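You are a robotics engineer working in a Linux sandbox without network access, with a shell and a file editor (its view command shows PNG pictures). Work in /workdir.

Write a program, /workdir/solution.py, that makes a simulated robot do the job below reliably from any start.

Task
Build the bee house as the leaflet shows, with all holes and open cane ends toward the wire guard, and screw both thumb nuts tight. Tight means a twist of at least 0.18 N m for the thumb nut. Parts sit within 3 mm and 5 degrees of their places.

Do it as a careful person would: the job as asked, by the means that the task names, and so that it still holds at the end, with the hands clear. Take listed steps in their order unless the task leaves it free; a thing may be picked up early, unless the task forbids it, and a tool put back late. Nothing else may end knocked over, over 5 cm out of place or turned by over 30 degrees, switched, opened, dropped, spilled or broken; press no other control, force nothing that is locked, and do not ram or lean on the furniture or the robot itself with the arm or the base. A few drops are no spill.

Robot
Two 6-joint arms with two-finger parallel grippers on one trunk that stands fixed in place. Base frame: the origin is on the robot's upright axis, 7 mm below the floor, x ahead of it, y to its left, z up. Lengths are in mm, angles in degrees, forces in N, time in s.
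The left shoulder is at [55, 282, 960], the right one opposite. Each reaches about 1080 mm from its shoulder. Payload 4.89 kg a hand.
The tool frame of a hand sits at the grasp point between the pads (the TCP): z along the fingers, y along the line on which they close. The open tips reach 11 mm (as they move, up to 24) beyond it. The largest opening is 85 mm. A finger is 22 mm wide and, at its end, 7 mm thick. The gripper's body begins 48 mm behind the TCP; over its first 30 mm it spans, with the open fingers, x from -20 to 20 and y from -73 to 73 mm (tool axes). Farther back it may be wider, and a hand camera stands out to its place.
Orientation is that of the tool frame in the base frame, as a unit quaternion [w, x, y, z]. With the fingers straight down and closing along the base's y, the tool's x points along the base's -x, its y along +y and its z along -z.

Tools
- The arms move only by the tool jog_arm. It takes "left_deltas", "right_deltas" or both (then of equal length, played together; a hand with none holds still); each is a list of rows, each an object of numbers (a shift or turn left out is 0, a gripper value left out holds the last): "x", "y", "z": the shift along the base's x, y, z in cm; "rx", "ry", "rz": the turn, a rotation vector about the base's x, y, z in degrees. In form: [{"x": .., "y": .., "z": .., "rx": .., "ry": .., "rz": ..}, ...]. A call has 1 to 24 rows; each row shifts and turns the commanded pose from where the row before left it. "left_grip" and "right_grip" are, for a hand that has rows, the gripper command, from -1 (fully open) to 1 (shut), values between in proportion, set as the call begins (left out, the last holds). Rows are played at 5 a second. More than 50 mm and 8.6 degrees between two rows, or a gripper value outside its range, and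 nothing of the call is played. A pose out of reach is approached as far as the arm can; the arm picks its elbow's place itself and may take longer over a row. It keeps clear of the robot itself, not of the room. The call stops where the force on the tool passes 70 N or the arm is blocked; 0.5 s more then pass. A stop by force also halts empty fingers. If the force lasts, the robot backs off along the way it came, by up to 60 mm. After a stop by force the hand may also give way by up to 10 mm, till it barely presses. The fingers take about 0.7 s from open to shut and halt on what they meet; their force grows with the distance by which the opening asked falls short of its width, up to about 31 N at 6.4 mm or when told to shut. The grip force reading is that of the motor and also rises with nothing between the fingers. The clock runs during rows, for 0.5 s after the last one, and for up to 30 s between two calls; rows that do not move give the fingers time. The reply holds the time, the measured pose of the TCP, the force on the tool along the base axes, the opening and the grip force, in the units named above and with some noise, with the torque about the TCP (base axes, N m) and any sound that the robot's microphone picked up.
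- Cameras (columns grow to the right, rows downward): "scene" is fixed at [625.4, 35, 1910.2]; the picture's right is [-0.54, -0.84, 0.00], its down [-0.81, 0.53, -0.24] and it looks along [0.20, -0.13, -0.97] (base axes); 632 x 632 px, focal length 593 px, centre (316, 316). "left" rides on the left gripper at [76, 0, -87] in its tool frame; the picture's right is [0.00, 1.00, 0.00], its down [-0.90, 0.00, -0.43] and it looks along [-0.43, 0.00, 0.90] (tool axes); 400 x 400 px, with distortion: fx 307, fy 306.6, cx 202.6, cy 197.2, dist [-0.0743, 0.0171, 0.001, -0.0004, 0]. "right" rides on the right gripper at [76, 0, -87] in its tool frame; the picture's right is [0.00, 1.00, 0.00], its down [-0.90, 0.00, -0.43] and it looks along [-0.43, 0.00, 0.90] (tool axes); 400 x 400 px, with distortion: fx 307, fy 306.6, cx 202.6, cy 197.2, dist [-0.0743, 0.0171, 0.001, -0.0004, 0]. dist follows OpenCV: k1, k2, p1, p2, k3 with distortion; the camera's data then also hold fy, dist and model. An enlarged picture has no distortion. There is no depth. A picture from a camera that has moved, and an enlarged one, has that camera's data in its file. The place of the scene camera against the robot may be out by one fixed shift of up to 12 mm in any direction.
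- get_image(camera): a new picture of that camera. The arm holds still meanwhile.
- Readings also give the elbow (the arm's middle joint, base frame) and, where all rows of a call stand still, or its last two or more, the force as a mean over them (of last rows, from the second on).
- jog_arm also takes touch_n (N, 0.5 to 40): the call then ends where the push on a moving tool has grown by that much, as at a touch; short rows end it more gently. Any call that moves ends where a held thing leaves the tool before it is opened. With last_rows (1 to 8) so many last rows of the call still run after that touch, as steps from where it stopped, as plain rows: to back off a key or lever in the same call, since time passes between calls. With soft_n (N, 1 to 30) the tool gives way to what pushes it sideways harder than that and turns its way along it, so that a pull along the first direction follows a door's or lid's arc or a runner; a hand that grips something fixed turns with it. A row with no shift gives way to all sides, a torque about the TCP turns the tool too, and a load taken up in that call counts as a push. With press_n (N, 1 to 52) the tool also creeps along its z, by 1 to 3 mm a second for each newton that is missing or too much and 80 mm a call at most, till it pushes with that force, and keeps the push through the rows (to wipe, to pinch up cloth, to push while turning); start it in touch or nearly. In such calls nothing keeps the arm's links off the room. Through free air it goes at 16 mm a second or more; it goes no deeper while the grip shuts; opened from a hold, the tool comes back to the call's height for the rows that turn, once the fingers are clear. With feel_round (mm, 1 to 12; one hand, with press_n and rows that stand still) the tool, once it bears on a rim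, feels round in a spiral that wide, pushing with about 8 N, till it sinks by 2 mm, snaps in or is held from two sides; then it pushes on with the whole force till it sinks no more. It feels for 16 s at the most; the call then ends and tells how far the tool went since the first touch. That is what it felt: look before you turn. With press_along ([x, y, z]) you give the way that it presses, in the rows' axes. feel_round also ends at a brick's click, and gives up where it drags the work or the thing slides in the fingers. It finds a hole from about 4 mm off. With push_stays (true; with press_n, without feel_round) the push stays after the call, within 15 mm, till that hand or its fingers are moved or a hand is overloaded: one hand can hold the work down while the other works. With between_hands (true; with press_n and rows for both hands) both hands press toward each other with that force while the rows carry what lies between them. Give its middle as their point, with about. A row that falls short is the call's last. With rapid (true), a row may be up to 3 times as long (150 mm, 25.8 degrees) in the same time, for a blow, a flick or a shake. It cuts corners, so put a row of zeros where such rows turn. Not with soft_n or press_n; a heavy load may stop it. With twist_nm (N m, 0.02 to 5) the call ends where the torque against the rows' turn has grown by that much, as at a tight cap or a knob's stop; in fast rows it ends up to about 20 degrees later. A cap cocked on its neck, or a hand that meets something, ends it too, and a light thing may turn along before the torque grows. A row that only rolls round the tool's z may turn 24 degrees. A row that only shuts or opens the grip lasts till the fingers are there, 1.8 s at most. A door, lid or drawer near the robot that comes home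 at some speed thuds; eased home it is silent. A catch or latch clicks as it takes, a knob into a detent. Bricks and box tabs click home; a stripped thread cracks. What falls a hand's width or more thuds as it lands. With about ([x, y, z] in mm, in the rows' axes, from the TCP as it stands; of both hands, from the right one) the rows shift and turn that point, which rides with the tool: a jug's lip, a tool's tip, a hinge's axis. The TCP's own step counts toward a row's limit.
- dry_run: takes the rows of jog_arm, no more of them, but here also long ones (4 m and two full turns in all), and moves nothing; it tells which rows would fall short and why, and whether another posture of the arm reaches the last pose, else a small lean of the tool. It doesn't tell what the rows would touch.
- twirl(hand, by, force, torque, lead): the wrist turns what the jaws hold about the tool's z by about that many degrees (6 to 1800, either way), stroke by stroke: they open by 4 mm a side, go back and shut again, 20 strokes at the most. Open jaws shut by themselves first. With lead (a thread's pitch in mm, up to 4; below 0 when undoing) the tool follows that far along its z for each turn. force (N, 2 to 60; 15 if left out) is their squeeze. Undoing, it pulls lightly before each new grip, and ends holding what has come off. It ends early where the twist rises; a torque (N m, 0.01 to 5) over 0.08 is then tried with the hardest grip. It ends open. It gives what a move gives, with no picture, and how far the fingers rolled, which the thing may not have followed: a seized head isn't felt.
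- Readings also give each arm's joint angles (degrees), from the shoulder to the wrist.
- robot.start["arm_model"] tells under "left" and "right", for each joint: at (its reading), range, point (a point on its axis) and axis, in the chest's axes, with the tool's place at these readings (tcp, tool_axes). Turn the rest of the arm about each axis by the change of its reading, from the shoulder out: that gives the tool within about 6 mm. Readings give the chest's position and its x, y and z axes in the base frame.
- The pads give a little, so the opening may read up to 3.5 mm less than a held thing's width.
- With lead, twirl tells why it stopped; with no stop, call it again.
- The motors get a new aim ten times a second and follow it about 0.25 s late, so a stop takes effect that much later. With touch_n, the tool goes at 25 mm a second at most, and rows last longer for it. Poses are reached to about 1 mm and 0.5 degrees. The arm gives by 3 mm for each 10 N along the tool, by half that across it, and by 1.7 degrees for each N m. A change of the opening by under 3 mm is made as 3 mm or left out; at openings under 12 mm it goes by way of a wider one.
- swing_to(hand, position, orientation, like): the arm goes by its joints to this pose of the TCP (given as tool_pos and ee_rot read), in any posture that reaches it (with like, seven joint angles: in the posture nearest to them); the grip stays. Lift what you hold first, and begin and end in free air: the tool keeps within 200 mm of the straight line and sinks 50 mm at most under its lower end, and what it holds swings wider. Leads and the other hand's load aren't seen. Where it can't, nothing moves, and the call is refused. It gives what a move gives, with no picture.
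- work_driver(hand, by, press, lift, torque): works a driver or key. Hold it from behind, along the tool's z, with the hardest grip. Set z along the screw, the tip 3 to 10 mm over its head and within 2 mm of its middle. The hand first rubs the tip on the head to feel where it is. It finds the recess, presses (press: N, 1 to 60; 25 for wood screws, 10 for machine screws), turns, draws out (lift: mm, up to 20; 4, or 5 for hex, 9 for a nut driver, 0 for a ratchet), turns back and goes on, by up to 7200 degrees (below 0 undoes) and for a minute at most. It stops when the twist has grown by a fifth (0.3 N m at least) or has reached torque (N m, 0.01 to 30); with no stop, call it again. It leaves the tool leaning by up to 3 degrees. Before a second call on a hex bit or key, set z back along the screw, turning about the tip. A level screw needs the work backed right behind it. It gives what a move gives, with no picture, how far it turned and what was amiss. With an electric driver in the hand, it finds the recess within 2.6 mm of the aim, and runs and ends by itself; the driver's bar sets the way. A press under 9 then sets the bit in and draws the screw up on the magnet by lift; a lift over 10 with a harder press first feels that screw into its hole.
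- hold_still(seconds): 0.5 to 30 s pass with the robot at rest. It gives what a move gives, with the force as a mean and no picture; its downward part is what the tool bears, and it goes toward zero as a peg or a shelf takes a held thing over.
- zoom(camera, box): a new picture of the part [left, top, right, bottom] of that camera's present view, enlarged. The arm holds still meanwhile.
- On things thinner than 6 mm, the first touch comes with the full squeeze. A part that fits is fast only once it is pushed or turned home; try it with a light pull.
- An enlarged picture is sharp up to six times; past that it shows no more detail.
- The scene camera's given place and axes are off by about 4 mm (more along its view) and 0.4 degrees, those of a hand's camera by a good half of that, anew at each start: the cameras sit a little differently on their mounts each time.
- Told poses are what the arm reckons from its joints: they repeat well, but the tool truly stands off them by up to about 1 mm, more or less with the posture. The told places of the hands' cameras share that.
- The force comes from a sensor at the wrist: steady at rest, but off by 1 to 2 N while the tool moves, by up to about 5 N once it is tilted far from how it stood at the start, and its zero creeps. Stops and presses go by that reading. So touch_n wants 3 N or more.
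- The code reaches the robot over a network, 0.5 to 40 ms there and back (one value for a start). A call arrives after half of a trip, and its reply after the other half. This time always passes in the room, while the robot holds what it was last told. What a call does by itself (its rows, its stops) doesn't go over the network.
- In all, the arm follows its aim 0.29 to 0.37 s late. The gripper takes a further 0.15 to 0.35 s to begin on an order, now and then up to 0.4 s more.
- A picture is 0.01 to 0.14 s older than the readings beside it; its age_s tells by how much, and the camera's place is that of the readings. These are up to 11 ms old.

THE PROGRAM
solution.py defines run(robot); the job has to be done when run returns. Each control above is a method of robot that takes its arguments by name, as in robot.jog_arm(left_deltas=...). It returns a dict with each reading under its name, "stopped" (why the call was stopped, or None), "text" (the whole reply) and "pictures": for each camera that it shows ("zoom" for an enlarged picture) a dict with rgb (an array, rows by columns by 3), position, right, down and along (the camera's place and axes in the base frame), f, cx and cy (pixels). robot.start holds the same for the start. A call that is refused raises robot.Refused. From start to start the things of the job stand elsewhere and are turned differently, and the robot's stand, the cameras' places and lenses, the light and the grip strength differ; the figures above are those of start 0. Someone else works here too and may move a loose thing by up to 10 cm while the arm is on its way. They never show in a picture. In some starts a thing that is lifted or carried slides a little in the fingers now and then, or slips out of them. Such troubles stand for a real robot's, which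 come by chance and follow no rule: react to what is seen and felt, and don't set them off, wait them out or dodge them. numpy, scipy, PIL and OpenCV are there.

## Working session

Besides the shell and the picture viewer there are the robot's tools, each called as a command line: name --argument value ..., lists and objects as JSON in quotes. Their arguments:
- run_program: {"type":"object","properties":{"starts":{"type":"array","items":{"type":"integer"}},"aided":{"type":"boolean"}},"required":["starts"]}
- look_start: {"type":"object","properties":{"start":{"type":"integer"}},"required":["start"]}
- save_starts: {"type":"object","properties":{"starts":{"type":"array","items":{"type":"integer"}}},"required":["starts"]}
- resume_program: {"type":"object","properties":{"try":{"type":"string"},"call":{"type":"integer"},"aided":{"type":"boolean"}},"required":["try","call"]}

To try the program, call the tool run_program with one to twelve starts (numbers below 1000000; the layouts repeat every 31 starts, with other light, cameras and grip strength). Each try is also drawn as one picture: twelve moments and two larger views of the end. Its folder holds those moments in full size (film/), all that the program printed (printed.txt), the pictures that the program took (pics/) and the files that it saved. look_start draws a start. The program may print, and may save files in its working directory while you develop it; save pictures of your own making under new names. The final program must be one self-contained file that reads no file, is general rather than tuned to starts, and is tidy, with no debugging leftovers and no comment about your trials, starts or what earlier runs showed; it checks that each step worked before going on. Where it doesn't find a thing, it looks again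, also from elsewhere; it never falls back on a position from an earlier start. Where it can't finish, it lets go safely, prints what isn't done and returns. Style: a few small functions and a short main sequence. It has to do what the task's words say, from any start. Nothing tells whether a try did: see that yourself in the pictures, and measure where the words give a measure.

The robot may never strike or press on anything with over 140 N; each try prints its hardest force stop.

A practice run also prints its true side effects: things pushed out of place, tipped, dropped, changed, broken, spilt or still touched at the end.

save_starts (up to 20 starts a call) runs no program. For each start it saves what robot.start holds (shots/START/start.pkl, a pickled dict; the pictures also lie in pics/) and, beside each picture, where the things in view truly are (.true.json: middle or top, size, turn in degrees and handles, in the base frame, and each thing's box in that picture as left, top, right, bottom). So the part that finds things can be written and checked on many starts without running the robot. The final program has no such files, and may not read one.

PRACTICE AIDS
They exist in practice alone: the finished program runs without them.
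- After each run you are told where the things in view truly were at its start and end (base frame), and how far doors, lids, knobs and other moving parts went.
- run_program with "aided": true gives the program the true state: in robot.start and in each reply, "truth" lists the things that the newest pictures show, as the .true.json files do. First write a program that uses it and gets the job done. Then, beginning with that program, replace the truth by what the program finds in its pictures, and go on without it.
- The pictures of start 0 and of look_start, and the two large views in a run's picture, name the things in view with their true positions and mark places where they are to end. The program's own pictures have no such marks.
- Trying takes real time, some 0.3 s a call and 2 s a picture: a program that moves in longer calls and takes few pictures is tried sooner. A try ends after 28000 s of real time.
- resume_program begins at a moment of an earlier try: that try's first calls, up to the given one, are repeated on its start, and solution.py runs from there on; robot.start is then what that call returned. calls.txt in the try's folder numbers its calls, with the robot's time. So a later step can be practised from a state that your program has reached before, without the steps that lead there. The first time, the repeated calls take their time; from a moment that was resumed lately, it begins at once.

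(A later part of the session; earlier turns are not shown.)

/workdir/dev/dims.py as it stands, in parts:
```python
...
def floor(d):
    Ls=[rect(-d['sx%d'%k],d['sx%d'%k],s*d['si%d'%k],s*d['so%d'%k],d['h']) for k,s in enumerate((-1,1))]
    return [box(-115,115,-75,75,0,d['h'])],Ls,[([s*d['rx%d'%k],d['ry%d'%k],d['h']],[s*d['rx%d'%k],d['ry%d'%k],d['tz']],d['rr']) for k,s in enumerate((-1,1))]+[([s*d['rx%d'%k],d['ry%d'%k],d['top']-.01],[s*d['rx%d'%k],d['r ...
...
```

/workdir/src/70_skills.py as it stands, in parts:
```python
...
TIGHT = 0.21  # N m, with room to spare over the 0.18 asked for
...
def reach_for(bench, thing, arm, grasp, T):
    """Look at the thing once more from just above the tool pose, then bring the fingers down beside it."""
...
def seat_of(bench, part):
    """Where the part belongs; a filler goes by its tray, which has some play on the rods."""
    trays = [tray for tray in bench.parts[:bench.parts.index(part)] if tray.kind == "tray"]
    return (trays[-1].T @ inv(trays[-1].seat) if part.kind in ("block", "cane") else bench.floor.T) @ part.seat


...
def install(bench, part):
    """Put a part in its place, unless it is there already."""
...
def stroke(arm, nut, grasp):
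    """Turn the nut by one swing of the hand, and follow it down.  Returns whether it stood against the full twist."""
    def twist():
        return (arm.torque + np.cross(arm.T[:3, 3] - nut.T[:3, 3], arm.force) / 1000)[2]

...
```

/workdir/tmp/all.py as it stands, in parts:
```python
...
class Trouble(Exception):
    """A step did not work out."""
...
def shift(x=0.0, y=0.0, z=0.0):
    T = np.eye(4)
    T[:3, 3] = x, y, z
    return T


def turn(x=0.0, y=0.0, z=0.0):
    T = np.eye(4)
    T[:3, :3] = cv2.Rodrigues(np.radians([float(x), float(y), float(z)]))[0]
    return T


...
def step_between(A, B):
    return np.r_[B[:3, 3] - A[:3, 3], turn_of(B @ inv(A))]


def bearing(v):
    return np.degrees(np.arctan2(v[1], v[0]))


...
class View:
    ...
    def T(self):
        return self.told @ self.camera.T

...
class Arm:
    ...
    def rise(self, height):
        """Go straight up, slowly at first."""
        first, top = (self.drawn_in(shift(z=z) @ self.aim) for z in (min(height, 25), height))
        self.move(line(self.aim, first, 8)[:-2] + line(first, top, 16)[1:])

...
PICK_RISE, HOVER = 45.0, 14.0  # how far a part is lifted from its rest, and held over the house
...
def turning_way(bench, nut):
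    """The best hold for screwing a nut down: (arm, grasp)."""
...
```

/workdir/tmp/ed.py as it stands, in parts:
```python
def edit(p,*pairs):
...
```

```bash
cd /workdir && cat src/70_skills.py src/80_main.py
```

```text
# -------------------------------------------------------------------------------------- skills

AT_REST = np.array([3, 3, 0.5, 0.1, 0.1, 2])
WIDE = ("tray", "roof")  # once in the hand, these hide the house
THREAD = 6.6  # how far over its seat a nut meets the thread
TIGHT = 0.21  # N m, with room to spare over the 0.18 asked for
NUDGES = [(0, 0, 0), (0, 0, 0), (0, 1.1, 0), (0, -1.1, 0), (0, 0, 0.7), (0, 0, -0.7), (1.2, 0, 0), (-1.2, 0, 0),
          (0, 2.1, 0), (0, -2.1, 0)]  # x, y and turn by which a seat is felt for, one after the other


def recheck(views, part, firm, loose, poses, shifts):
    """Fit a part firmly where it should be, or loosely elsewhere if that is clearly better.  Returns the merit."""
    merit, T = refined(views, [part], part.T, firm, CLOSE)
    other = best_guess(views, [part], guesses(views, [part], poses, shifts, 2.5), loose, FINE) if merit < 0.85 else 0
    note('recheck', part.name, round(merit, 2), round(other, 2), step_between(np.eye(4), inv(T) @ part.T))
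    if other < merit + 0.12:
        part.T = T
    return max(merit, other)


def confirm(views, things):
    """Correct the pose of things at rest by the views."""
    before = things[0].T
    merit, _ = refined(views, things, before, AT_REST)
    note('confirm', things[0].name, round(merit, 2), step_between(before, things[0].T))
    if merit < FOUND:
        put(things, before)
        raise Trouble(f"the {things[0].name} is not where it was")


def reach_for(bench, thing, arm, grasp, T):
    """Look at the thing once more from just above the tool pose, then bring the fingers down beside it."""
    G, obstacles = inv(thing.T) @ T, bench.obstacles(thing)
    grasp.cost += 1  # another attempt will sooner try another hold
    opening = next((w for w in grasp.opening + np.array([10, 6, 3]) if thing.kind not in ("floor", "tray")
                    and bench.room(arm, T, w, obstacles, far=1) >= 1), grasp.opening)
    bench.park(arm)
    bench.travel(arm, short_of(T, PICK_RISE), opening)
    confirm([bench.look(arm.camera, corners_of([thing]))], bench.lot(thing))
    arm.settle(short_of(thing.T @ G, 24))
    if arm.lower(24, way=(T - short_of(T, 1))[:3, 3]) > 2:
        raise Trouble(f"the fingers met something at the {thing.name}")


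def pinch(arm, thing, grasp):
    arm.grip(0)
    note('gripped', arm.width, arm.force, arm.torque)
    if not -4 < arm.width - grasp.width < 2:
        raise Trouble(f"the fingers missed the {thing.name}")


def pick(bench, part, arm, grasp, T):
    part.T = T @ inv(grasp.G)
    reach_for(bench, part, arm, grasp, T)
    pinch(arm, part, grasp)
    error = step_between(np.eye(4), inv(part.T @ grasp.G) @ arm.T) * [1, 0, 1, 0, 1, 0]  # the jaws have centred the part
    arm.held, arm.grasp, part.holder, part.source = part, grasp.G @ moved(np.eye(4), error), None, part.T
    arm.rise(PICK_RISE)


def set_down(bench, arm, spot):
    bench.travel(arm, arm.drawn_in(shift(z=PICK_RISE) @ spot @ arm.grasp))
    arm.settle(shift(z=30) @ spot @ arm.grasp)
    arm.lower(33, 4)
    arm.let_go(arm.width + 14, PICK_RISE)


def slide(bench, thing, arm, step):
    """Slide a thing over the table with the fingers that are at it, and see where it ends."""
    path = line(thing.T, moved(thing.T, step), 6)
    arm.move([T @ inv(thing.T) @ arm.T for T in path])
    put(bench.lot(thing), path[-1])
    arm.let_go(0, PICK_RISE)
    locate(bench, thing)


def drag(bench, part):
    """Drag a part under the finger tips.  They go in small circles meanwhile, so that it turns with them."""
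    if part.kind == "panel":
        bench.edge = find_table_edge(bench, part.middle[1])
    step, arm, grasp, T = dragging_way(bench, part)
    reach_for(bench, part, arm, grasp, T)
    count = 8 * int(1 + max(norm(step[:2]) / 60, abs(step[5]) / 12))
    radius = 8 * (step[5] != 0)
    path = [shift(*(radius * (UPRIGHT - turn(z=45 * k))[:2, 0])) @ moved(part.T, step * k / count) for k in range(1, count + 1)]
    G = inv(part.T) @ arm.aim
    arm.rub([T @ G for T in path])
    part.T = moved(part.T, step_between(part.T, arm.T @ inv(G)) * [1, 1, 0, 0, 0, 1])
    locate(bench, part)


def place_floor(bench, floor):
    """Choose the house's front, and slide the floor if some seat is out of reach otherwise."""
    step, pose, arm, grasp, T = floor_way(bench)
    floor.T = moved(pose, -step)
    if arm:
        reach_for(bench, floor, arm, grasp, T)
        pinch(arm, floor, grasp)
        slide(bench, floor, arm, step)


def bring_near(bench, part):
    """Move a part that no hand can take straight to its seat."""
    for rest, *legs in relays(bench, part):
        if legs[0] and (relay := relay_way(bench, part, rest, legs)):
            arm, grasp, spot = relay
            pick(bench, part, arm, grasp, legs[0][arm, grasp][1])
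            return set_down(bench, arm, spot)
    if part.kind == "roof":
        step, arm, hook, T = hook_way(bench, part)
        reach_for(bench, part, arm, hook, T)
        slide(bench, part, arm, step)
    else:
        drag(bench, part)


def fetch(bench, part):
    """Pick up the part in a hold with which it can be seated.  Returns the arm."""
    for _ in range(5):
        if way := direct_way(bench, part):
            like, arm, grasp, T = way
            like.T, part.T = part.T, like.T
            if part.kind in WIDE:
                bench.park(arm)
                bench.travel(arm, shift(z=entry_height(part) + HOVER) @ seat_of(bench, part) @ grasp.G, 85)
                confirm([bench.look(arm.camera, corners_of(bench.house))], bench.house)
            pick(bench, part, arm, grasp, T)
            return arm
        bring_near(bench, part)
    raise Trouble(f"the {part.name} stays out of reach")


def side_view(bench, arm):
    """The other hand's view of a held panel, which the holding hand sees only edge on."""
    panel, other = arm.held, next(other for other in bench.arms if other is not arm)
    view = bench.view_from_hand([panel, *bench.house], [other], lambda sight: 9 * min(0.75, abs(sight @ panel.T[:3, 1])), 15)
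    bench.park()
    view.camera = copy(view.camera)
    fit(product([view], bench.house), [([view.camera], None, np.repeat([2, 0.1], 3))], COARSE)
    return view


def measure_in_hand(bench, arm):
    """See how the part sits in the fingers and where the house stands under it."""
    part, across = arm.held, abs(arm.grasp[:3, 1])
    view = bench.look(arm.camera, corners_of([part]))
    drift = 0.15 if part.kind == "cane" else 3
    firm = np.r_[0.15 + 0.4 * (1 - across), 0.3, 0.3, 0.3]
    loose = np.r_[0.15 + [drift, drift, 3] * (1 - across), 0.3 + 4 * across]
    poses = [arm.T @ shift(z=15) @ turn(y=swing) @ shift(z=-15) @ inv(arm.grasp) for swing in range(-40, 41, 2)]
    shifts = grid(drift * np.linspace(-2.5, 2.5, 15), [0], range(-26, 9)) @ np.array([unit(np.cross(arm.T[:3, 1], UP)), 0 * UP, UP])
    merit = recheck([side_view(bench, arm) if part.kind == "panel" else view], part, firm, loose, poses, shifts)
    arm.grasp = inv(part.T) @ arm.T
    if merit < FOUND:
        raise Trouble(f"the {part.name} does not sit right in the fingers")
    if part.kind not in WIDE:
        confirm([view, bench.look(arm.camera, corners_of(bench.house))], bench.house)


def seat_of(bench, part):
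    """Where the part belongs; a filler goes by its tray, which has some play on the rods."""
    trays = [tray for tray in bench.parts[:bench.parts.index(part)] if tray.kind == "tray"]
    return (trays[-1].T @ inv(trays[-1].seat) if part.kind in ("block", "cane") else bench.floor.T) @ part.seat


def lower_in(bench, arm, seat):
    """Lower the held part straight onto its seat.  Returns whether it got there."""
    entry, rest = entry_height(arm.held) + 4, THREAD * (arm.held.kind == "nut")
    arm.settle(shift(z=entry) @ seat @ arm.grasp)
    return arm.lower(entry - rest + 2, 7) < 4


def tip_in(bench, arm, seat):
    """Dip one corner of the held panel into its slot and slide it to the end; let go, the rest follows."""
    def pose(side, height):
        return seat @ shift(side * (PANEL_END - 7), 0, height) @ turn(y=5 * side) @ shift(-side * PANEL_END) @ arm.grasp

    def ease(side):
        room = bench.room(arm, pose(side, 7), arm.width, bench.obstacles(*bench.house))
        inside = bench.room(arm, pose(side, 7), 13, bench.house, far=2)
        return min(room, 10 * inside, arm.spare_reach(pose(side, entry))) - side * arm.grasp[0, 3] / 50

    entry = entry_height(arm.held) + 6
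    side = max(SIDES, key=ease)
    arm.move(line(arm.aim, pose(side, entry), 20))
    if arm.lower(entry - 18, 7) > 2:
        return False
    arm.settle(pose(side, 18))
    unloaded = arm.torque
    arm.lower(11, 7)
    note('dipped', side, arm.torque - unloaded)
    if norm(arm.torque - unloaded) > 0.13:
        return False
    arm.jog(line(arm.aim, shift(*10.5 * side * seat[:3, 0]) @ arm.aim, 2))
    note('slid', arm.torque - unloaded, arm.force)
    return True


def insert(bench, arm):
    """Bring the held part over its seat and put it in by feel."""
    part = arm.held
    over = shift(z=entry_height(part) + HOVER + 15)
    bench.travel(arm, arm.drawn_in(over @ seat_of(bench, part) @ arm.grasp))
    for x, y, yaw in NUDGES:
        measure_in_hand(bench, arm)
        seat = seat_of(bench, part) @ shift(x, y) @ turn(z=yaw)
        T = shift(z=PANEL_DROP * (part.kind == "panel")) @ seat @ arm.grasp
        if arm.spare_reach(shift(z=entry_height(part)) @ T) < -5 or bench.room(arm, T, arm.width, bench.obstacles(), far=0.1) < -1.5:
            raise Trouble(f"the {part.name} has shifted too far in the fingers")
        if (tip_in if part.kind == "panel" else lower_in)(bench, arm, seat):
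            return
        note('BLOCKED', part.name, x, y, yaw, step_between(seat_of(bench, part), part.T))
        arm.rise((over @ seat @ arm.grasp)[2, 3] - arm.T[2, 3])
    raise Trouble(f"the {part.name} does not go into its place")


def feel_top(bench, arm, panel):
    """Take the height of the panel under the hand by touching it with shut fingers."""
    def tips():
        return corners_of(arm.bodies()[:1])[:, 2].min()

    arm.grip(0)
    arm.lower(tips() - panel.T[2, 3] - PANEL_TOP + 5)
    panel.T = shift(z=tips() - PANEL_TOP - panel.T[2, 3]) @ panel.T
    arm.rise(PICK_RISE)


def look_at_seat(bench, arm, part):
    """See how the part under the hand has come to rest."""
    views = [bench.look(arm.camera, corners_of(things)) for things in ([part], bench.house)]
    if part.kind != "roof":
        refined(views, bench.house + [part], bench.floor.T, AT_REST)
    if part.kind not in ("block", "cane"):
        refined(views, [part], part.T, AT_REST / 6, CLOSE)
    elif recheck(views[:1], part, AT_REST / 6, AT_REST, [part.T], np.outer(np.arange(-9, 10), part.T[:3, 1])) < FOUND:
        raise Trouble(f"the {part.name} is not seen in its place")


def is_seated(bench, part):
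    error = min((step_between(part.seat, inv(bench.floor.T) @ T) for T in part.T @ part.twins), key=norm)
    if part.kind == "nut":
        error = np.r_[error[:2], error[2] - np.clip(error[2], 0, THREAD), error[3:5] / 2, 0]
    note('seated?', part.name, error)
    return norm(error[:3]) < (3.8 if part.kind == "panel" else 2.5) and norm(error[3:]) < 3.5


def install(bench, part):
    """Put a part in its place, unless it is there already."""
    if not is_seated(bench, part):
        arm = fetch(bench, part)
        insert(bench, arm)
        arm.let_go(max(13, arm.width + 5), max(PICK_RISE, entry_height(part) * (part.kind == "tray")))
        part.T = shift(z=THREAD * (part.kind == "nut")) @ seat_of(bench, part)
        (feel_top if part.kind == "panel" else look_at_seat)(bench, arm, part)
        if not is_seated(bench, part):
            raise Trouble(f"the {part.name} does not sit right")
    part.holder = bench.floor


def stroke(arm, nut, grasp):
    """Turn the nut by one swing of the hand, and follow it down.  Returns whether it stood against the full twist."""
    def twist():
        return (arm.torque + np.cross(arm.T[:3, 3] - nut.T[:3, 3], arm.force) / 1000)[2]

    def swing():
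        return bearing((inv(nut.T) @ arm.aim @ inv(grasp.G))[:3, 0])

    def arc(end):
        return [nut.T @ turn(z=yaw) @ grasp.G for yaw in np.linspace(swing(), end, 2 + int(abs(end - swing()) / 6))[1:]]

    arm.move(arc(NUT_STROKE / 2))
    pinch(arm, nut, grasp)
    if stopped := arm.jog(arc(-NUT_STROKE / 2), twist_nm=TIGHT + 0.05):
        note('stopped', round(swing()), round(twist(), 2))
        arm.jog(arc(max(swing() - 16, -NUT_STROKE / 2)))  # a stop lets the hand spring back
    loaded, load = twist(), arm.force
    arm.grip(grasp.width + 10)
    note('stroke', round(swing()), round(loaded - twist(), 2), load - arm.force, nut.T[:3, 3])
    nut.T = shift(*0.05 * (load - arm.force)[:2], (swing() - NUT_STROKE / 2) / 360) @ nut.T
    return bool(stopped) or loaded - twist() > TIGHT


def tighten(bench, nut):
    """Screw a nut down its rod till it has stood against the full twist three times."""
    install(bench, nut)
    arm, grasp = turning_way(bench, nut)
    nut.T = shift(*nut.T[:3, 3]) @ turn(z=bearing(bench.floor.T[:3, 0]))
    reach_for(bench, nut, arm, grasp, nut.T @ grasp.G)
    tight = 0
    for _ in range(45):
        tight += stroke(arm, nut, grasp)
        nut.T = shift(z=max(0, seat_of(bench, nut)[2, 3] - nut.T[2, 3])) @ nut.T
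        if tight == 3:
            return arm.rise(PICK_RISE)
    raise Trouble("the thumb nut does not get tight")


# ------------------------------------------------------------------------------------- the job

def empty_hands(bench):
    """Put down what a hand holds, and lift the hands off whatever they are at."""
    for arm in bench.arms:
        if arm.held:
            relay = relay_way(bench, arm.held, rest_of(arm.held), [{(arm, Grasp(arm.grasp, arm.width)): (0, arm.T)}])
            set_down(bench, arm, relay[2] if relay else arm.held.source)
        elif not arm.at_home:
            arm.let_go(0, PICK_RISE)


def recover(bench, thing):
    """Free the hands and find out anew where the house, the thing and its holder are."""
    empty_hands(bench)
    holder, thing.holder = thing.holder, None
    for other in {bench.floor, holder or bench.floor}:
        locate(bench, other)
    if thing in bench.parts:
        locate(bench, thing)


def persist(bench, step, thing):
    """Do a step, and start it over where it goes wrong."""
    for attempt in range(6):
        try:
            if attempt:
                recover(bench, thing)
            return step(bench, thing)
        except Trouble as trouble:
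            print(f"At the {thing.name}: {trouble}.")
            note('TROUBLE', thing.name, trouble, thing.middle)
    raise Trouble(f"every attempt at the {thing.name} failed")


def run(robot):
    bench = Bench(robot)
    nuts = bench.of_kind("nut")
    steps = [(place_floor, bench.floor), *product([install], bench.parts), *product([tighten], nuts + nuts[:1])]
    try:
        survey(bench)
        while steps:
            persist(bench, *steps[0])
            steps.pop(0)
        bench.park()
        print("The bee house is built and both thumb nuts are tight.")
    except (Trouble, robot.Refused) as trouble:
        print(f"Stopping, as {trouble}. Not done:", ", ".join(f"{step.__name__} {thing.name}" for step, thing in steps))
        with suppress(Trouble, robot.Refused):
            empty_hands(bench)
            bench.park()
```

```bash
cd /workdir && cat dev/lib.py dev/build.sh dev/state.py dev/wrap.py dev/mkresume.py dev/pics.py dev/strokes.py tmp/ed.py
```

```text
import sys,glob,pickle,time; sys.path.insert(0,'/workdir/dev')
exec(compile(''.join(open(f).read() for f in sorted(glob.glob('/workdir/src/*.py'))),'/workdir/tmp/all.py','exec'))
open('/workdir/tmp/all.py','w').write(''.join(open(f).read() for f in sorted(glob.glob('/workdir/src/*.py'))))
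from tr import truth; from mont import load
from show import grid as tiles, last
np.set_printoptions(suppress=True,precision=2,linewidth=200)
def overlay(view,things,size=800):
    k=size/view.size[0]; im=cv2.resize(view.image,(size,size),interpolation=cv2.INTER_CUBIC).clip(0,255).astype('u1')
    for t in things:
        if t.T is None: continue
        s=Sight(view,t)
        if len(s.edges)<3: continue
        s.match(.8)
        for q,h in zip(view.pixels(placed(t.T,s.edges[:,:3]))[0],s.hits()): cv2.circle(im,tuple((((q+.5)*k-.5)*16).astype(int)),20,(0,255,255) if h else (255,0,255),-1,cv2.LINE_AA,4)
    return im
def note(*a): print(*a)
def rundir(tag):
    if tag=='-': return last()
    return sorted(glob.glob(f'/workdir/runs/{tag}'.replace(':','_start')) or glob.glob(f'/workdir/runs/{tag}_*') or glob.glob(f'/workdir/runs/*_{tag}'))[-1]
def records(tag):
    out=[]
    with open(rundir(tag)+'/rec.pkl','rb') as f:
        while True:
            try: out.append(pickle.load(f))
            except EOFError: return out
def decoded(r): return dict(r,pictures={c:dict(p,rgb=cv2.imdecode(p['rgb'],1)) for c,p in r['pictures'].items()})
class End(BaseException): pass
class Replay:
    class Refused(Exception): pass
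    def __init__(s,tag,stop=None):
        s.L=records(tag); s.start=decoded(s.L[0][2]); s.i=0; s.stop=stop or len(s.L)-1
    def __getattr__(s,n):
        def call(**k):
            if s.i>=s.stop: raise End
            s.i+=1
            if s.L[s.i][0]!=n: print('diverged at',s.i,n,s.L[s.i][0]); raise End
            return decoded(s.L[s.i][2])
        return call
def all_views(tag,only=None):
    r=Replay(tag); b=Bench(r); out=[]; TR=[]
    for i,(n,k,rep) in enumerate(r.L):
        for x in rep.get('truth') or []:
            if not any(y['name']==x['name'] and y['centre']==x['centre'] for y in TR): TR.append(x)
        if 'left_tool_pos' in rep:
            for a in b.arms: a.read(rep)
        if n=='zoom' and (only is None or i in only):
            cam={'scene':b.scene,'left':b.arms[0].camera,'right':b.arms[1].camera}[k['camera']]
            v=View(decoded(rep)['pictures']['zoom'],cam,b.things+[x for a in b.arms for x in a.bodies()]); v.i=i
            if cam.arm: v.tool,v.w=cam.arm.T,cam.arm.width
            out.append(v)
    return b,out,TR
def vec(T): return np.r_[T[:3,3],turn_of(T)]
def layout(s):
    class R: start=load(s)
    b=Bench(R); TR=truth(s); used=[]
    for t in b.things: t.T=None
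    for t in b.things:
        for x in TR:
            if t.name.split()[-1] in x['name'] and abs(x['size'][2]-(t.shape.high-t.shape.low)[2])<1.6 and x not in used:
                used.append(x); t.T=shift(*x['centre'])@turn(z=x['yaw'])@shift(*-t.shape.middle); break
    C=pickle.load(open(f'/workdir/tmp/coarse{s}.pkl','rb')); D=dict(C)
    off=np.median([t.T[:3,3]-D[t.name][:3,3] for t in b.of_kind('tray','floor') if D[t.name] is not None and t.T is not None],0); b.table=740+off[2]
    for t in b.things:
        for i,(n,T) in enumerate(C):
            if n==t.name and T is not None and t.T is None: t.T=shift(*off)@T; C[i]=(n,None); break
    b.leaflet.T=b.leaflet.T@turn(z=90)
    cs=[c for c in b.of_kind('cane') if c.T is not None]
    if len(cs)==9: b.rack.T=shift(*np.mean([c.T[:2,3] for c in cs],0),b.table)@turn(z=bearing(cs[0].T[:3,0]))
    g,p=b.of_kind('panel')
    if p.T is not None:
        k=np.sign((b.stand.T[:3,3]-p.T[:3,3])@p.T[:3,1]) if b.stand.T is not None else -1
        g.T=p.T@shift(y=44*k); b.stand.T=p.T@shift(0,22*k,-6)
    for c in cs: c.holder=b.rack
    g.holder=p.holder=b.stand
    for a in b.arms: a.T=a.aim=a.home
    keep=b.things; b.things=[t for t in keep if t.T is not None]; b.mark_area(); b.things=keep
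    for t in b.things: t.T=np.eye(4) if t.T is None else t.T
    return b
exec(open('/workdir/dev/state.py').read())
def states(tag):
    out={}
    with open(rundir(tag)+'/states.pkl','rb') as f:
        while True:
            try: i,s=pickle.load(f); out[i]=s
            except EOFError: return out
records=lru_cache(4)(records); states=lru_cache(4)(states)
@lru_cache(4)
def bench_of(tag): return Bench(Replay(tag))
def moment(tag,*calls):
    b=bench_of(tag); _restore(b,states(tag)[calls[-1]]); L=records(tag); vs=[]
    for i in calls:
        cam={'scene':b.scene,'left':b.arms[0].camera,'right':b.arms[1].camera}[L[i][1]['camera']]
        vs.append(View(decoded(L[i][2])['pictures']['zoom'],cam,b.things+[x for a in b.arms for x in a.bodies()]))
    return b,cam.arm,vs
def restate(tag):
    ns={}; src=open(rundir(tag)+'/solution.py').read().split('# ---- development recorder')[0]; exec(src,ns); ns['note']=lambda *a:None
    r=Replay(tag); look=ns['Bench'].look; f=open(rundir(tag)+'/states.pkl','wb')
    def looked(b,*a,**k):
        v=look(b,*a,**k); pickle.dump((r.i,_dump(b)),f); f.flush(); return v
    ns['Bench'].look=looked
    try: ns['run'](r)
    except (End,Exception) as e: print('ended',r.i,repr(e))
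restore=_restore
#!/bin/bash
# build.sh final | dev [probe.py]
cd /workdir
if [ "$1" = final ]; then cat src/*.py | grep -v '^\s*note(' > solution.py; else cat src/*.py dev/state.py $2 dev/wrap.py > solution.py; fi
python -m py_compile solution.py && wc -l solution.py

def _dump(b):
    ix = lambda t: None if t is None else b.things.index(t)
    return dict(things=[(t.T, ix(t.holder)) for t in b.things], table=b.table, edge=b.edge, area=b.area and b.area.corners[:, :2],
                cams=[(c.T, c.cast, c.fixing, dict(c.lens, rgb=[0] * len(c.lens['rgb']))) for c in [b.scene] + [a.camera for a in b.arms]],
                arms=[(a.T, a.aim, a.width, ix(a.held), a.grasp) for a in b.arms])
def _restore(b, s):
    th = lambda i: None if i is None else b.things[i]
    for t, (T, h) in zip(b.things, s['things']): t.T, t.holder = T, th(h)
    b.table, b.edge = s["table"], s.get("edge", b.edge)
    if s['area'] is not None: b.area = Shape([prism(s['area'][ConvexHull(s['area']).vertices], 2, -9, 9)])
    for c, v in zip([b.scene] + [a.camera for a in b.arms], s['cams']): c.T, c.cast, c.fixing, c.lens = v
    for a, v in zip(b.arms, s['arms']): a.T, a.aim, a.width, a.held, a.grasp = *v[:3], th(v[3]), v[4]


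# ---- development recorder
import pickle, traceback, builtins, time as _time
_out = []
def note(*a):
    if not _out: _out.append(open('out.txt', 'w'))
    np.set_printoptions(suppress=True, precision=2, linewidth=200)
    builtins.print('[%d %.0fs]' % (len(_Rec.log), _Rec.now), *a, file=_out[0], flush=True)
class _Rec:
    log, now = [], 0
    def __init__(s, robot):
        s._r, s.start, s.Refused = robot, robot.start, robot.Refused
        s._f = open('rec.pkl', 'wb'); s._put('start', {}, robot.start); _Rec.log = []
    def _put(s, n, k, r):
        r = dict(r); r['pictures'] = {c: dict(p, rgb=cv2.imencode('.png', p['rgb'])[1]) for c, p in (r.get('pictures') or {}).items()}
        pickle.dump((n, k, r), s._f); s._f.flush(); _Rec.log.append(n); _Rec.now = r.get('time', _Rec.now)
    def __getattr__(s, n):
        def call(**k):
            r = getattr(s._r, n)(**k); s._put(n, k, r); return r
        return call
_look, _states = Bench.look, []
def _looked(b, *a, **k):
    v = _look(b, *a, **k)
    if not _states: _states.append(open('states.pkl', 'wb'))
    pickle.dump((len(_Rec.log), _dump(b)), _states[0]); _states[0].flush()
    return v
Bench.look = _looked
_run = run
def run(robot):
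    t, c = _time.time(), _time.process_time(); _out.clear(); _states.clear()
    try: _run(_Rec(robot))
    except Exception: note(traceback.format_exc()); print(traceback.format_exc()[-250:])
    print('real %.0f s, cpu %.0f s, calls %d' % (_time.time() - t, _time.process_time() - c, len(_Rec.log)))
# mkresume.py TAG CALL body.py -> builds solution.py that restores the last state before CALL and runs body's probe(bench)
from lib import *
import base64,os
tag,call=sys.argv[1],int(sys.argv[2]); S=states(tag); k=max(i for i in S if i<=call); L=records(tag)
st=decoded(L[0][2]); st={a:b for a,b in st.items() if a not in('truth','text')}; st['pictures']={c:dict(p,rgb=[0]*len(p['rgb'])) for c,p in st['pictures'].items()}
blob=base64.b64encode(pickle.dumps((S[k],st))).decode()
open('/workdir/tmp/probe.py','w').write(f'''
import base64, pickle
_S,_start=pickle.loads(base64.b64decode("{blob}"))
def resumed(robot):
    now=robot.start; robot.start=_start; b=Bench(robot); _restore(b,_S)
    for a in b.arms:
        if a.held and (now[a.name+'_grip_width']<3 or now[a.name+'_grasp_force']<3): a.held=None
        a.read(now); a.aim=a.T
    return b
'''+open(sys.argv[3]).read()+'\ndef run(robot): probe(resumed(robot))\n')
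os.system('/workdir/dev/build.sh dev tmp/probe.py'); print('state',k)
from lib import *
ims=[];labs=[]
for a in sys.argv[3:]:
    tag,idx=a.split('=') if '=' in a else (a,None); L=records(tag)
    ks=[k for k in (eval('np.r_['+idx+']') if idx else range(1,len(L))) if k<len(L) and L[k][0]=='zoom']
    ims+=[decoded(L[k][2])['pictures']['zoom']['rgb'] for k in ks]; labs+=[f"{tag} {k} {L[k][1]['camera'][0]}" for k in ks]
tiles(ims,'/workdir/tmp/a.png',int(sys.argv[1]),int(sys.argv[2]),labs)
import glob,re,sys,numpy as np
from scipy.spatial.transform import Rotation
for d in sorted(sum([glob.glob(f'/workdir/runs/{t}_*') for t in sys.argv[1:]],[])):
    segs=[];stop=None
    for l in open(d+'/out.txt'):
        w=l.split('] ',1)[-1].split()
        if not w: continue
        if w[0]=='turning':
            v=np.array(l.split('[')[-1].strip(']\n').split(),float); segs.append([round(np.degrees(np.arccos(min(1,Rotation.from_rotvec(v[3:],degrees=True).as_matrix()[2,2])))),[]])
        elif w[0]=='stopped': stop=w[1]
        elif w[0]=='stroke' and segs: segs[-1][1].append((f's{stop}:' if stop else '')+str(round(float(w[2])*100))); stop=None
    for lean,s in segs:
        early=[f'{i}={x}' for i,x in enumerate(s[:-6]) if 's' in x or abs(int(x))>9]
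        print(d[-12:].replace('_start',':')[-7:],'lean',lean,'n',len(s),' '.join(early[:12]),'|',' '.join(s[-6:]))
def edit(p,*pairs):
    p='/workdir/src/'+p; s=open(p).read()
    for a,b in zip(pairs[::2],pairs[1::2]):
        if '...' in a and a.count('\n')==0 and a.startswith(('def ','    def ')):
            i=s.index(a.split('...')[0]); ind=len(a)-len(a.lstrip())
            import re
            m=re.search(r'\n\n+(?= {0,%d}\S)'%ind,s[i:]); j=i+m.start() if m else len(s.rstrip('\n'))
            s=s[:i]+b.strip('\n')+s[j:] if b else s[:i].rstrip('\n')+s[j:]
        else:
            assert s.count(a)==1,(p,s.count(a),a); s=s.replace(a,b)
    open(p,'w').write(s)
```

```bash
cd /workdir/dev && python strokes.py 026; ls ../runs | tail -40
```

```text
026:200 lean 24 n 33  | 4 3 11 s17:7 s15:15 s13:18
026:200 lean 0 n 33  | 3 3 11 s15:29 s33:16 s32:15
026:200 lean 36 n 3  | s27:12 s22:9 s26:19
026:201 lean 36 n 3  | s-29:1 s-36:6 s-35:3
026:201 lean 0 n 33  | 1 1 14 s11:36 s27:58 s36:10
026:201 lean 36 n 8 0=s-35:9 | 1 s-36:3 2 -1 3 s-36:-1
026:202 lean 12 n 33  | 2 3 11 s13:34 s36:36 s31:26
026:202 lean 0 n 33  | 2 1 7 s6:53 s24:29 s24:33
026:202 lean 0 n 3  | s30:20 s29:32 s28:33
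026:203 lean 0 n 33  | 1 3 9 s16:34 s32:51 s35:32
026:203 lean 36 n 33  | 2 1 11 s9:22 s23:42 s36:28
026:203 lean 0 n 3  | s35:36 s32:30 s32:32
026:205 lean 12 n 33  | 3 3 6 s17:35 s33:48 s22:27
026:205 lean 0 n 33  | 1 3 5 s15:33 s35:44 s28:29
026:205 lean 0 n 3  | s36:30 s35:29 s34:25
026:206 lean 36 n 35 24=12 | 5 s2:25 s18:13 7 9 s13:5
026:206 lean 0 n 33  | 2 6 13 s0:16 s22:13 s22:12
026:206 lean 36 n 3  | s25:13 s22:6 s-6:9
026:207 lean 0 n 33  | 3 2 11 s18:23 s35:30 s35:31
026:207 lean 36 n 33 4=11 | 3 3 14 s11:31 s25:47 s36:20
026:207 lean 0 n 3  | s34:45 s24:29 s23:29
026:208 lean 24 n 33 16=11 | 3 1 7 s9:26 s24:43 s36:30
026:208 lean 0 n 33  | 2 3 6 s12:35 s28:54 s36:12
026:208 lean 24 n 3  | s35:35 s21:30 s19:28
026:209 lean 0 n 33  | 2 1 14 s10:44 s28:19 s27:19
026:209 lean 0 n 33  | 1 4 4 s-11:34 s36:16 s35:14
026:210 lean 0 n 33  | 3 4 10 s17:42 s36:52 s28:38
026:210 lean 24 n 33  | 4 5 11 s11:39 s27:54 s35:10
026:210 lean 0 n 3  | s28:39 s27:40 s27:33
026:211 lean 24 n 33  | 4 0 10 s21:28 s35:11 s33:2
026:211 lean 0 n 33  | 2 2 6 s-8:24 s14:18 s12:16
026:211 lean 36 n 3  | s4:14 s4:14 s29:11
019_start64
019_start65
019_start66
019_start70
019_start71
019_start72
019_start73
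019_start74
019_start75
019_start77
019_start79
020_start64
021_start64
022_start64
023_start62
023_start64
023_start65
023_start70
023_start72
023_start74
023_start75
023_start77
023_start79
023_start80
023_start81
023_start82
024_start64
025_start64
026_start200
026_start201
026_start202
026_start203
026_start204
026_start205
026_start206
026_start207
026_start208
026_start209
026_start210
026_start211
```

```bash
cd /workdir && grep -n -E "stroke|stopped|turning|gripped" runs/026_start201/out.txt | tail -110 | cut -c1-150
```

```text
185:[301 707s] gripped 12.8 [1.7 0.4 0.9] [-0.04  0.23 -0.04]
197:[319 743s] gripped 12.8 [0.7 0.6 0.7] [-0.07  0.09 -0.09]
209:[336 779s] gripped 12.8 [1.  0.2 0.3] [-0.01  0.12 -0.02]
221:[353 814s] gripped 12.8 [0.7 0.6 0.3] [-0.06  0.07 -0.04]
233:[371 850s] gripped 12.8 [-0.7 -0.4 -0.4] [ 0.07 -0.13 -0.01]
245:[389 887s] gripped 8.8 [ 1.1 -0.1 -0.4] [ 0.01  0.12 -0.03]
260:[416 953s] gripped 8.8 [2.2 0.8 0.7] [-0.03  0.25 -0.19]
282:[462 1065s] gripped 30.0 [ 0.  -0.6 -0.8] [ 0.21 -0.02 -0.06]
292:[479 1099s] gripped 27.6 [-1.4 -0.8  1.4] [0.16 0.03 0.17]
333:[531 1178s] gripped 27.6 [-0.1  0.2  0.8] [0.08 0.01 0.02]
370:[578 1248s] turning left 2.8481296688403415 [  5.37  -5.37  29.31  42.09 -17.43 129.54]
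374:[588 1275s] gripped 27.1 [ 2.3 -1.1  1.2] [-0.08  0.27 -0.14]
375:[589 1279s] stopped -29 -0.08
376:[591 1282s] stroke -36 0.01 [5.9 1.5 0.7] [983.84  65.13 913.27]
377:[593 1287s] gripped 28.1 [ 2.  -1.5  1.7] [-0.06  0.26 -0.09]
378:[594 1290s] stopped -36 0.01
379:[596 1292s] stroke -36 0.06 [1.7 1.7 0.2] [984.14  65.2  913.07]
380:[598 1297s] gripped 27.6 [2.4 0.2 1.2] [-0.11  0.31 -0.14]
381:[599 1301s] stopped -35 -0.07
382:[601 1303s] stroke -36 0.03 [0.2 0.3 0.2] [984.22  65.29 912.87]
384:[602 1306s] turning left 0.45874180520425334 [  0.    -0.    27.41   0.     0.   135.  ]
388:[608 1319s] gripped 27.6 [-0.1 -2.   0. ] [ 0.01 -0.09 -0.02]
389:[610 1323s] stroke -36 0.03 [1.4 2.8 0.1] [811.08   7.92 912.96]
390:[612 1328s] gripped 28.1 [-0.1 -0.1  0. ] [-0.02 -0.04 -0.04]
391:[614 1332s] stroke -36 0.03 [ 0.   0.  -0.2] [811.15   8.06 912.76]
392:[616 1337s] gripped 27.1 [ 0.7 -0.5 -0.2] [-0.1   0.03 -0.02]
393:[618 1341s] stroke -36 0.03 [0.1 0.  0. ] [811.15   8.06 912.56]
394:[620 1346s] gripped 28.1 [-0.2 -0.9  0.2] [ 0.01 -0.08 -0.02]
395:[622 1350s] stroke -36 0.02 [0.2 0.1 0. ] [811.15   8.06 912.36]
396:[624 1355s] gripped 27.6 [ 0.3 -0.1  0.7] [-0.07  0.02 -0.02]
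397:[626 1359s] stroke -36 0.01 [0.1 0.1 0. ] [811.16   8.06 912.16]
398:[628 1364s] gripped 27.6 [-0.2 -0.5  0.2] [ 0.05 -0.06 -0.03]
399:[630 1368s] stroke -36 0.02 [ 0.2 -0.2 -0.1] [811.17   8.07 911.96]
400:[632 1373s] gripped 28.1 [ 0.3 -0.3  0.1] [ 0.01  0.01 -0.02]
401:[634 1377s] stroke -36 0.03 [0.  0.2 0.2] [811.18   8.06 911.76]
402:[636 1382s] gripped 27.1 [0.4 0.3 0. ] [-0.05  0.03 -0.02]
403:[638 1386s] stroke -36 0.03 [ 0.1  0.  -0.2] [811.18   8.07 911.56]
404:[640 1391s] gripped 28.1 [1.  0.5 0.5] [-0.05  0.1  -0.02]
405:[642 1395s] stroke -36 0.03 [-0.1 -0.1  0.1] [811.18   8.07 911.36]
406:[644 1400s] gripped 27.6 [-0.3  0.3  0.1] [-0.06 -0.06 -0.01]
407:[646 1404s] stroke -36 0.03 [-0.4  0.1  0. ] [811.18   8.06 911.16]
408:[648 1409s] gripped 27.6 [ 0.  -0.4 -0.3] [-0.01 -0.06 -0.04]
409:[650 1413s] stroke -36 0.03 [0.  0.4 0.2] [811.16   8.07 910.96]
410:[652 1418s] gripped 28.1 [ 0.1  0.  -0.3] [-0.01 -0.02 -0.02]
411:[654 1422s] stroke -36 0.04 [ 1.8  2.6 -0.4] [811.16   8.09 910.76]
412:[656 1427s] gripped 27.1 [-0.1  0.1 -0.1] [-0.05 -0.07 -0.01]
413:[658 1432s] stroke -36 0.04 [-1.7  3.8  0.1] [811.25   8.22 910.56]
414:[660 1436s] gripped 28.1 [ 0.3 -1.6 -0.1] [ 0.06 -0.03 -0.02]
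415:[662 1441s] stroke -36 0.03 [0.2 0.  0. ] [811.16   8.41 910.36]
416:[664 1445s] gripped 27.6 [-0.3  0.  -0.2] [-0.02 -0.06 -0.02]
417:[666 1449s] stroke -36 0.02 [0.  0.2 0.1] [811.17   8.41 910.16]
418:[668 1454s] gripped 27.6 [-0.1  0.8  0. ] [ 0.03 -0.02 -0.02]
419:[670 1458s] stroke -36 0.02 [-0.2  0.   0.1] [811.17   8.42 909.96]
420:[672 1463s] gripped 28.1 [0.7 0.1 0.2] [-0.06  0.03 -0.02]
421:[674 1468s] stroke -36 0.03 [-0.1  0.1  0. ] [811.16   8.42 909.76]
422:[676 1472s] gripped 27.1 [ 0.1 -1.3 -0.4] [ 0.05 -0.04 -0.03]
423:[678 1477s] stroke -36 0.01 [-0.4  0.5  0.2] [811.16   8.42 909.56]
424:[680 1481s] gripped 28.1 [-0.1  1.5  0.1] [-0.02  0.01 -0.02]
425:[682 1486s] stroke -36 0.01 [-0.4  0.3  0. ] [811.14   8.45 909.36]
426:[684 1491s] gripped 27.6 [ 0.5  0.1 -0.3] [-0.03  0.03 -0.02]
427:[686 1495s] stroke -36 0.02 [ 0.1 -0.1  0.1] [811.12   8.46 909.16]
428:[688 1500s] gripped 27.6 [0.  0.  0.9] [-0.12 -0.05 -0.03]
429:[690 1504s] stroke -36 0.0 [-0.2 -0.2 -0.1] [811.12   8.46 908.96]
430:[692 1509s] gripped 28.1 [ 0.   0.3 -0.5] [-0.04 -0.03 -0.03]
431:[694 1513s] stroke -36 0.02 [ 0.1 -0.2 -0.6] [811.11   8.45 908.76]
432:[696 1518s] gripped 27.1 [-0.4  2.   0.1] [ 0.   -0.01 -0.03]
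433:[698 1522s] stroke -36 0.01 [-0.3  0.   0.1] [811.12   8.44 908.56]
434:[700 1527s] gripped 28.1 [0.3 1.3 0.4] [ 0.01 -0.02 -0.02]
435:[702 1532s] stroke -36 0.02 [-0.9  0.1 -0.5] [811.1    8.44 908.36]
436:[704 1536s] gripped 27.6 [0.1 1.4 0. ] [ 0.   -0.01 -0.02]
437:[706 1541s] stroke -36 0.03 [0.2 0.3 0. ] [811.06   8.44 908.16]
438:[708 1546s] gripped 27.6 [0.  0.1 0.3] [ 0.05  0.   -0.03]
439:[710 1550s] stroke -36 -0.0 [0.1 0.2 0. ] [811.07   8.46 907.96]
440:[712 1555s] gripped 28.1 [ 0.3 -0.3  0. ] [-0.04  0.01  0.  ]
441:[714 1559s] stroke -36 0.01 [ 0.3 -0.1 -0.2] [811.07   8.47 907.76]
442:[716 1564s] gripped 27.1 [-0.3 -0.1 -0.2] [-0.01 -0.1  -0.04]
443:[718 1568s] stroke -36 0.01 [ 0.   0.1 -0.1] [811.09   8.46 907.56]
444:[720 1573s] gripped 28.1 [ 0.6 -0.1  0.9] [ 0.04  0.04 -0.03]
445:[722 1577s] stroke -36 0.01 [ 0.  -0.3  0. ] [811.09   8.47 907.36]
446:[724 1582s] gripped 27.6 [0.1 2.  0.4] [-0.02 -0.02 -0.01]
447:[726 1586s] stroke -36 0.14 [ 1.7 -0.6  0. ] [811.09   8.45 907.16]
448:[728 1591s] gripped 27.6 [-0.2  0.3 -0.4] [-0.1  -0.13 -0.02]
449:[729 1593s] stopped 11 -0.25
450:[731 1596s] stroke -5 0.36 [0.  0.4 0.1] [811.17   8.42 906.96]
451:[733 1599s] gripped 27.6 [-0.7  0.8  1.1] [-0.03 -0.1  -0.02]
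452:[734 1600s] stopped 27 -0.36
453:[736 1603s] stroke 11 0.58 [ 0.3 -0.5  0.3] [811.17   8.44 906.85]
454:[738 1606s] gripped 27.6 [0.4 0.1 0.4] [ 0.11 -0.12 -0.06]
455:[739 1607s] stopped 36 -0.29
456:[741 1610s] stroke 20 0.1 [ 0.2 -0.1  0.3] [811.19   8.42 906.78]
458:[742 1613s] turning left 3.5078800102089103 [  6.57  -3.79  29.31  46.66 -12.5  143.59]
462:[749 1626s] gripped 27.6 [ 2.8 -0.5  1.1] [-0.08  0.3  -0.07]
463:[750 1630s] stopped -35 -0.03
464:[752 1632s] stroke -36 0.09 [2.4 1.8 0.1] [982.56  65.4  912.49]
465:[754 1636s] gripped 27.1 [ 2.3 -0.7  2. ] [-0.09  0.27 -0.08]
466:[756 1642s] stroke -36 0.01 [3.2 3.2 0.5] [982.68  65.49 912.29]
467:[758 1646s] gripped 28.1 [ 2.6 -0.8  1.9] [-0.13  0.2  -0.1 ]
468:[760 1652s] stroke -36 0.01 [4.  2.2 2.6] [982.84  65.65 912.09]
469:[762 1656s] gripped 27.1 [ 2.6 -0.6  2. ] [-0.11  0.28 -0.06]
470:[763 1660s] stopped -36 -0.01
471:[765 1662s] stroke -36 0.03 [0.5 0.3 0. ] [983.04  65.76 911.89]
472:[767 1666s] gripped 27.6 [1.9 0.  1.7] [-0.17  0.25 -0.13]
473:[769 1672s] stroke -36 0.02 [ 3.5  2.9 -0.1] [983.06  65.77 911.69]
474:[771 1676s] gripped 27.6 [ 2.6 -0.2  1. ] [-0.12  0.28 -0.09]
475:[773 1680s] stroke -36 -0.01 [ 1.7  1.5 -0.2] [983.24  65.92 911.49]
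476:[775 1685s] gripped 27.1 [ 2.6 -0.2  1.9] [-0.12  0.28 -0.1 ]
477:[777 1690s] stroke -36 0.03 [3.2 2.6 0.2] [983.32  65.99 911.28]
478:[779 1695s] gripped 28.1 [2.4 0.  1. ] [-0.09  0.27 -0.08]
479:[780 1699s] stopped -36 -0.03
480:[782 1701s] stroke -36 -0.01 [2.2 1.8 0.1] [983.48  66.12 911.08]
```

```bash
cd /workdir/tmp && cat > e1.py <<'EOF'
from ed import edit
edit('70_skills.py',
'''    return bool(stopped) or loaded - twist() > TIGHT
''','''    return loaded - twist() > (0.4 * TIGHT if stopped else TIGHT)
''',
'def tighten(...','''
def tighten(bench, nut):
    """Screw a nut down its rod till it has stood against the full twist three times."""
    if norm(step_between(seat_of(bench, nut), nut.T)[:3]) > 15:  # it has come off
        install(bench, nut)
    arm, grasp = turning_way(bench, nut)
    nut.T, nut.holder = shift(*nut.T[:3, 3]) @ turn(z=bearing(bench.floor.T[:3, 0])), bench.floor
    reach_for(bench, nut, arm, grasp, nut.T @ grasp.G)
    tight = 0
    for _ in range(50):
        stood = stroke(arm, nut, grasp)
        gap = nut.T[2, 3] - seat_of(bench, nut)[2, 3]
        nut.T = shift(z=max(0, -gap)) @ nut.T
        tight += stood and gap < 1.5
        if tight == 3:
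            return arm.rise(PICK_RISE)
    raise Trouble("the thumb nut does not get tight")
''')
edit('80_main.py','nuts + nuts[:1]','2 * nuts')
EOF
python e1.py; cd /workdir; grep -n "" runs/026_start204/out.txt | sed -n 45,110p | cut -c1-190
```

```text
45:[66 191s] thick cane 0.88 [101.99   0.87  15.     0.     0.   179.97]
46:[66 191s] thin cane 0.92 [   0.24    0.69   12.5     0.     -0.   -179.99]
47:[66 191s] thin cane 0.91 [ -65.97    0.76   12.5     0.     -0.   -179.93]
48:[66 191s] thin cane 0.91 [-132.19    0.73   12.5     0.     -0.   -179.99]
49:[66 191s] thin cane 0.81 [66.35 -0.52 12.5  -0.   -0.    0.02]
50:[66 191s] thin cane 0.79 [ 132.26    0.89   12.5     0.     -0.   -179.99]
51:[66 191s] floor [0. 0. 0. 0. 0. 0.] 45.376634109224675
52:[66 191s] seated? green tray [  13.49 -323.43  -24.     -0.      0.     80.94]
53:[66 191s] direct green tray right 2.4 [ 91.   -29.39  48.62  18.82 -18.82  88.56]
54:[69 218s] confirm floor 0.92 [ 0.33  1.1   0.28 -0.04  0.02 -0.13]
55:[71 224s] confirm green tray 0.84 [ 0.04  0.04 -0.3  -0.04  0.03 -0.06]
56:[72 226s] settled 0 [-0.16  0.18  0.16  0.03  0.09  0.05]
57:[73 228s] lowered 24 left 0.5 [-0.9 -0.3 -1.5] [ 0.02 -0.25 -0.01]
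58:[74 229s] gripped 22.1 [-1.  -0.3 -1.5] [ 0.13 -0.24  0.03]
59:[77 238s] recheck green tray 0.79 0.79 [ 0.01  0.25 -0.15  0.07 -0.01  0.  ]
60:[81 244s] settled 3 [ 0.37 -0.01 -0.58 -0.1  -0.03 -0.07]
61:[83 253s] lowered 159.6 left 5.2 [0.1 0.  0.4] [-0.05  0.01 -0.03]
62:[83 253s] BLOCKED green tray 0 0 0 [ 0.38  1.58  4.23 -0.3  -0.2   0.2 ]
63:[85 257s] recheck green tray 0.27 0.81 [ 0.13  1.31 -4.38 -0.22 -0.42  0.04]
64:[88 263s] settled 2 [-0.43  0.19 -0.1   0.07 -0.1  -0.17]
65:[90 271s] lowered 159.6 left 1.6 [1.6 0.8 2.4] [-0.13  0.12 -0.03]
66:[94 277s] seated? green tray [ 0.02 -0.1  -0.   -0.    0.   -0.01]
67:[94 277s] seated? drilled block [ 321.05  110.62  -32.74   -0.17   -0.16 -115.77]
68:[94 277s] direct drilled block right 1.5 [ -0.   -22.03  33.62   9.42   9.42 -89.64]
69:[96 283s] confirm drilled block 0.89 [ 0.17  0.26 -0.22 -0.   -0.   -0.19]
70:[99 287s] settled 2 [ 0.05  0.68 -0.34  0.03 -0.18 -0.37]
71:[100 290s] lowered 24 left -0.6 [ 0.6 -0.5  1.2] [0.06 0.08 0.  ]
72:[101 292s] gripped 52.0 [ 0.5 -0.7  1.1] [0.06 0.07 0.  ]
73:[105 303s] recheck drilled block 0.85 0.85 [-0.01  0.02  0.02  0.05 -0.01 -0.01]
74:[106 303s] confirm floor 0.76 [-0.04 -0.51  0.34 -0.01  0.05 -0.34]
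75:[109 309s] settled 2 [-0.31 -0.24  0.16  0.   -0.15 -0.2 ]
76:[110 312s] lowered 42.0 left 1.6 [-0.4 -0.3  3.1] [ 0.06  0.03 -0.03]
77:[114 316s] recheck drilled block 0.89 0 [-0. -0.  0. -0. -0.  0.]
78:[114 316s] seated? drilled block [-0.05  0.1   0.   -0.    0.    0.01]
79:[114 316s] seated? drilled block [217.68 247.   -33.83   0.14   0.49 167.87]
80:[114 316s] direct drilled block right 1.6 [ -0.   -22.03  33.62   9.42   9.42 -89.64]
81:[117 328s] confirm drilled block 0.89 [ 0.26 -0.17 -0.23 -0.    0.    0.03]
82:[120 332s] settled 2 [-0.12 -0.17 -0.04 -0.05  0.14  0.02]
83:[121 334s] lowered 24 left 0.1 [-0.2 -1.2 -0.2] [ 0.16 -0.02  0.01]
84:[122 336s] gripped 52.0 [ 0.1 -0.8  0.7] [0.09 0.01 0.02]
85:[126 350s] recheck drilled block 0.85 0.85 [ 0.01  0.05 -0.02  0.1   0.01  0.02]
86:[127 350s] confirm floor 0.85 [-0.24 -0.43  0.29  0.15 -0.1   0.21]
87:[129 354s] settled 1 [ 0.31  0.48 -0.17 -0.11  0.26 -0.02]
88:[130 357s] lowered 42.0 left 7.4 [ 0.2 -0.1 -0.4] [ 0.03  0.03 -0.02]
89:[130 357s] BLOCKED drilled block 0 0 0 [-0.06 -0.81  5.79 -0.55 -0.13 -0.08]
90:[132 360s] recheck drilled block 0.74 0.86 [-0.12  0.76  1.04  1.79 -0.11  0.13]
91:[133 360s] confirm floor 0.79 [ 0.25 -0.15 -0.07  0.11 -0.04  0.03]
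92:[134 363s] settled 0 [ 0.26 -0.05 -0.48 -0.27  0.37  0.21]
93:[135 366s] lowered 42.0 left 3.1 [-1.5  1.5  5.3] [-0.36  0.03 -0.14]
94:[139 371s] recheck drilled block 0.38 0.57 [-0.14 -0.21  0.72 -0.02  0.    0.29]
95:[139 371s] seated? drilled block [-0.05 -0.59  0.72 -0.02  0.    0.32]
96:[139 371s] seated? yellow tray [-121.   -259.34  -67.15   -0.24    0.22   74.48]
97:[139 371s] direct yellow tray left 3.6 [ 91.   -19.79  36.08  28.19 -28.19  86.76]
98:[144 388s] confirm floor 0.68 [ 0.51  0.53  0.43 -0.03 -0.05 -0.17]
99:[146 393s] confirm yellow tray 0.77 [-0.18  0.74  0.14 -0.02 -0.03 -0.04]
100:[147 396s] settled 0 [-0.29  0.26  0.3   0.11 -0.05  0.14]
101:[148 398s] lowered 24 left -0.1 [ 0.1 -0.1  0. ] [ 0.01 -0.01  0.05]
102:[149 399s] gripped 22.1 [-0.1 -0.2  0.4] [0.08 0.01 0.08]
103:[152 408s] recheck yellow tray 0.59 0.59 [-0.08  0.03  0.69  0.04  0.32 -0.03]
104:[153 410s] settled 0 [ 0.29  0.15  0.64  0.13  0.16 -0.23]
105:[155 417s] lowered 115.6 left 5.1 [-1.4  0.8  6.8] [-0.17  0.    0.02]
106:[155 417s] BLOCKED yellow tray 0 0 0 [ 0.63 -0.84  3.38 -0.71 -0.45  0.15]
107:[157 421s] recheck yellow tray 0.62 0.69 [-0.22  1.48  1.01  2.56  0.4   0.07]
108:[159 425s] settled 1 [-0.11 -0.27  0.69 -0.02 -0.16 -0.05]
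109:[161 431s] lowered 115.6 left 5.1 [-1.4  1.7  7.4] [-0.23  0.07 -0.04]
110:[161 431s] BLOCKED yellow tray 0 0 0 [ 0.55 -0.48  3.4  -0.45 -0.54  0.01]
```

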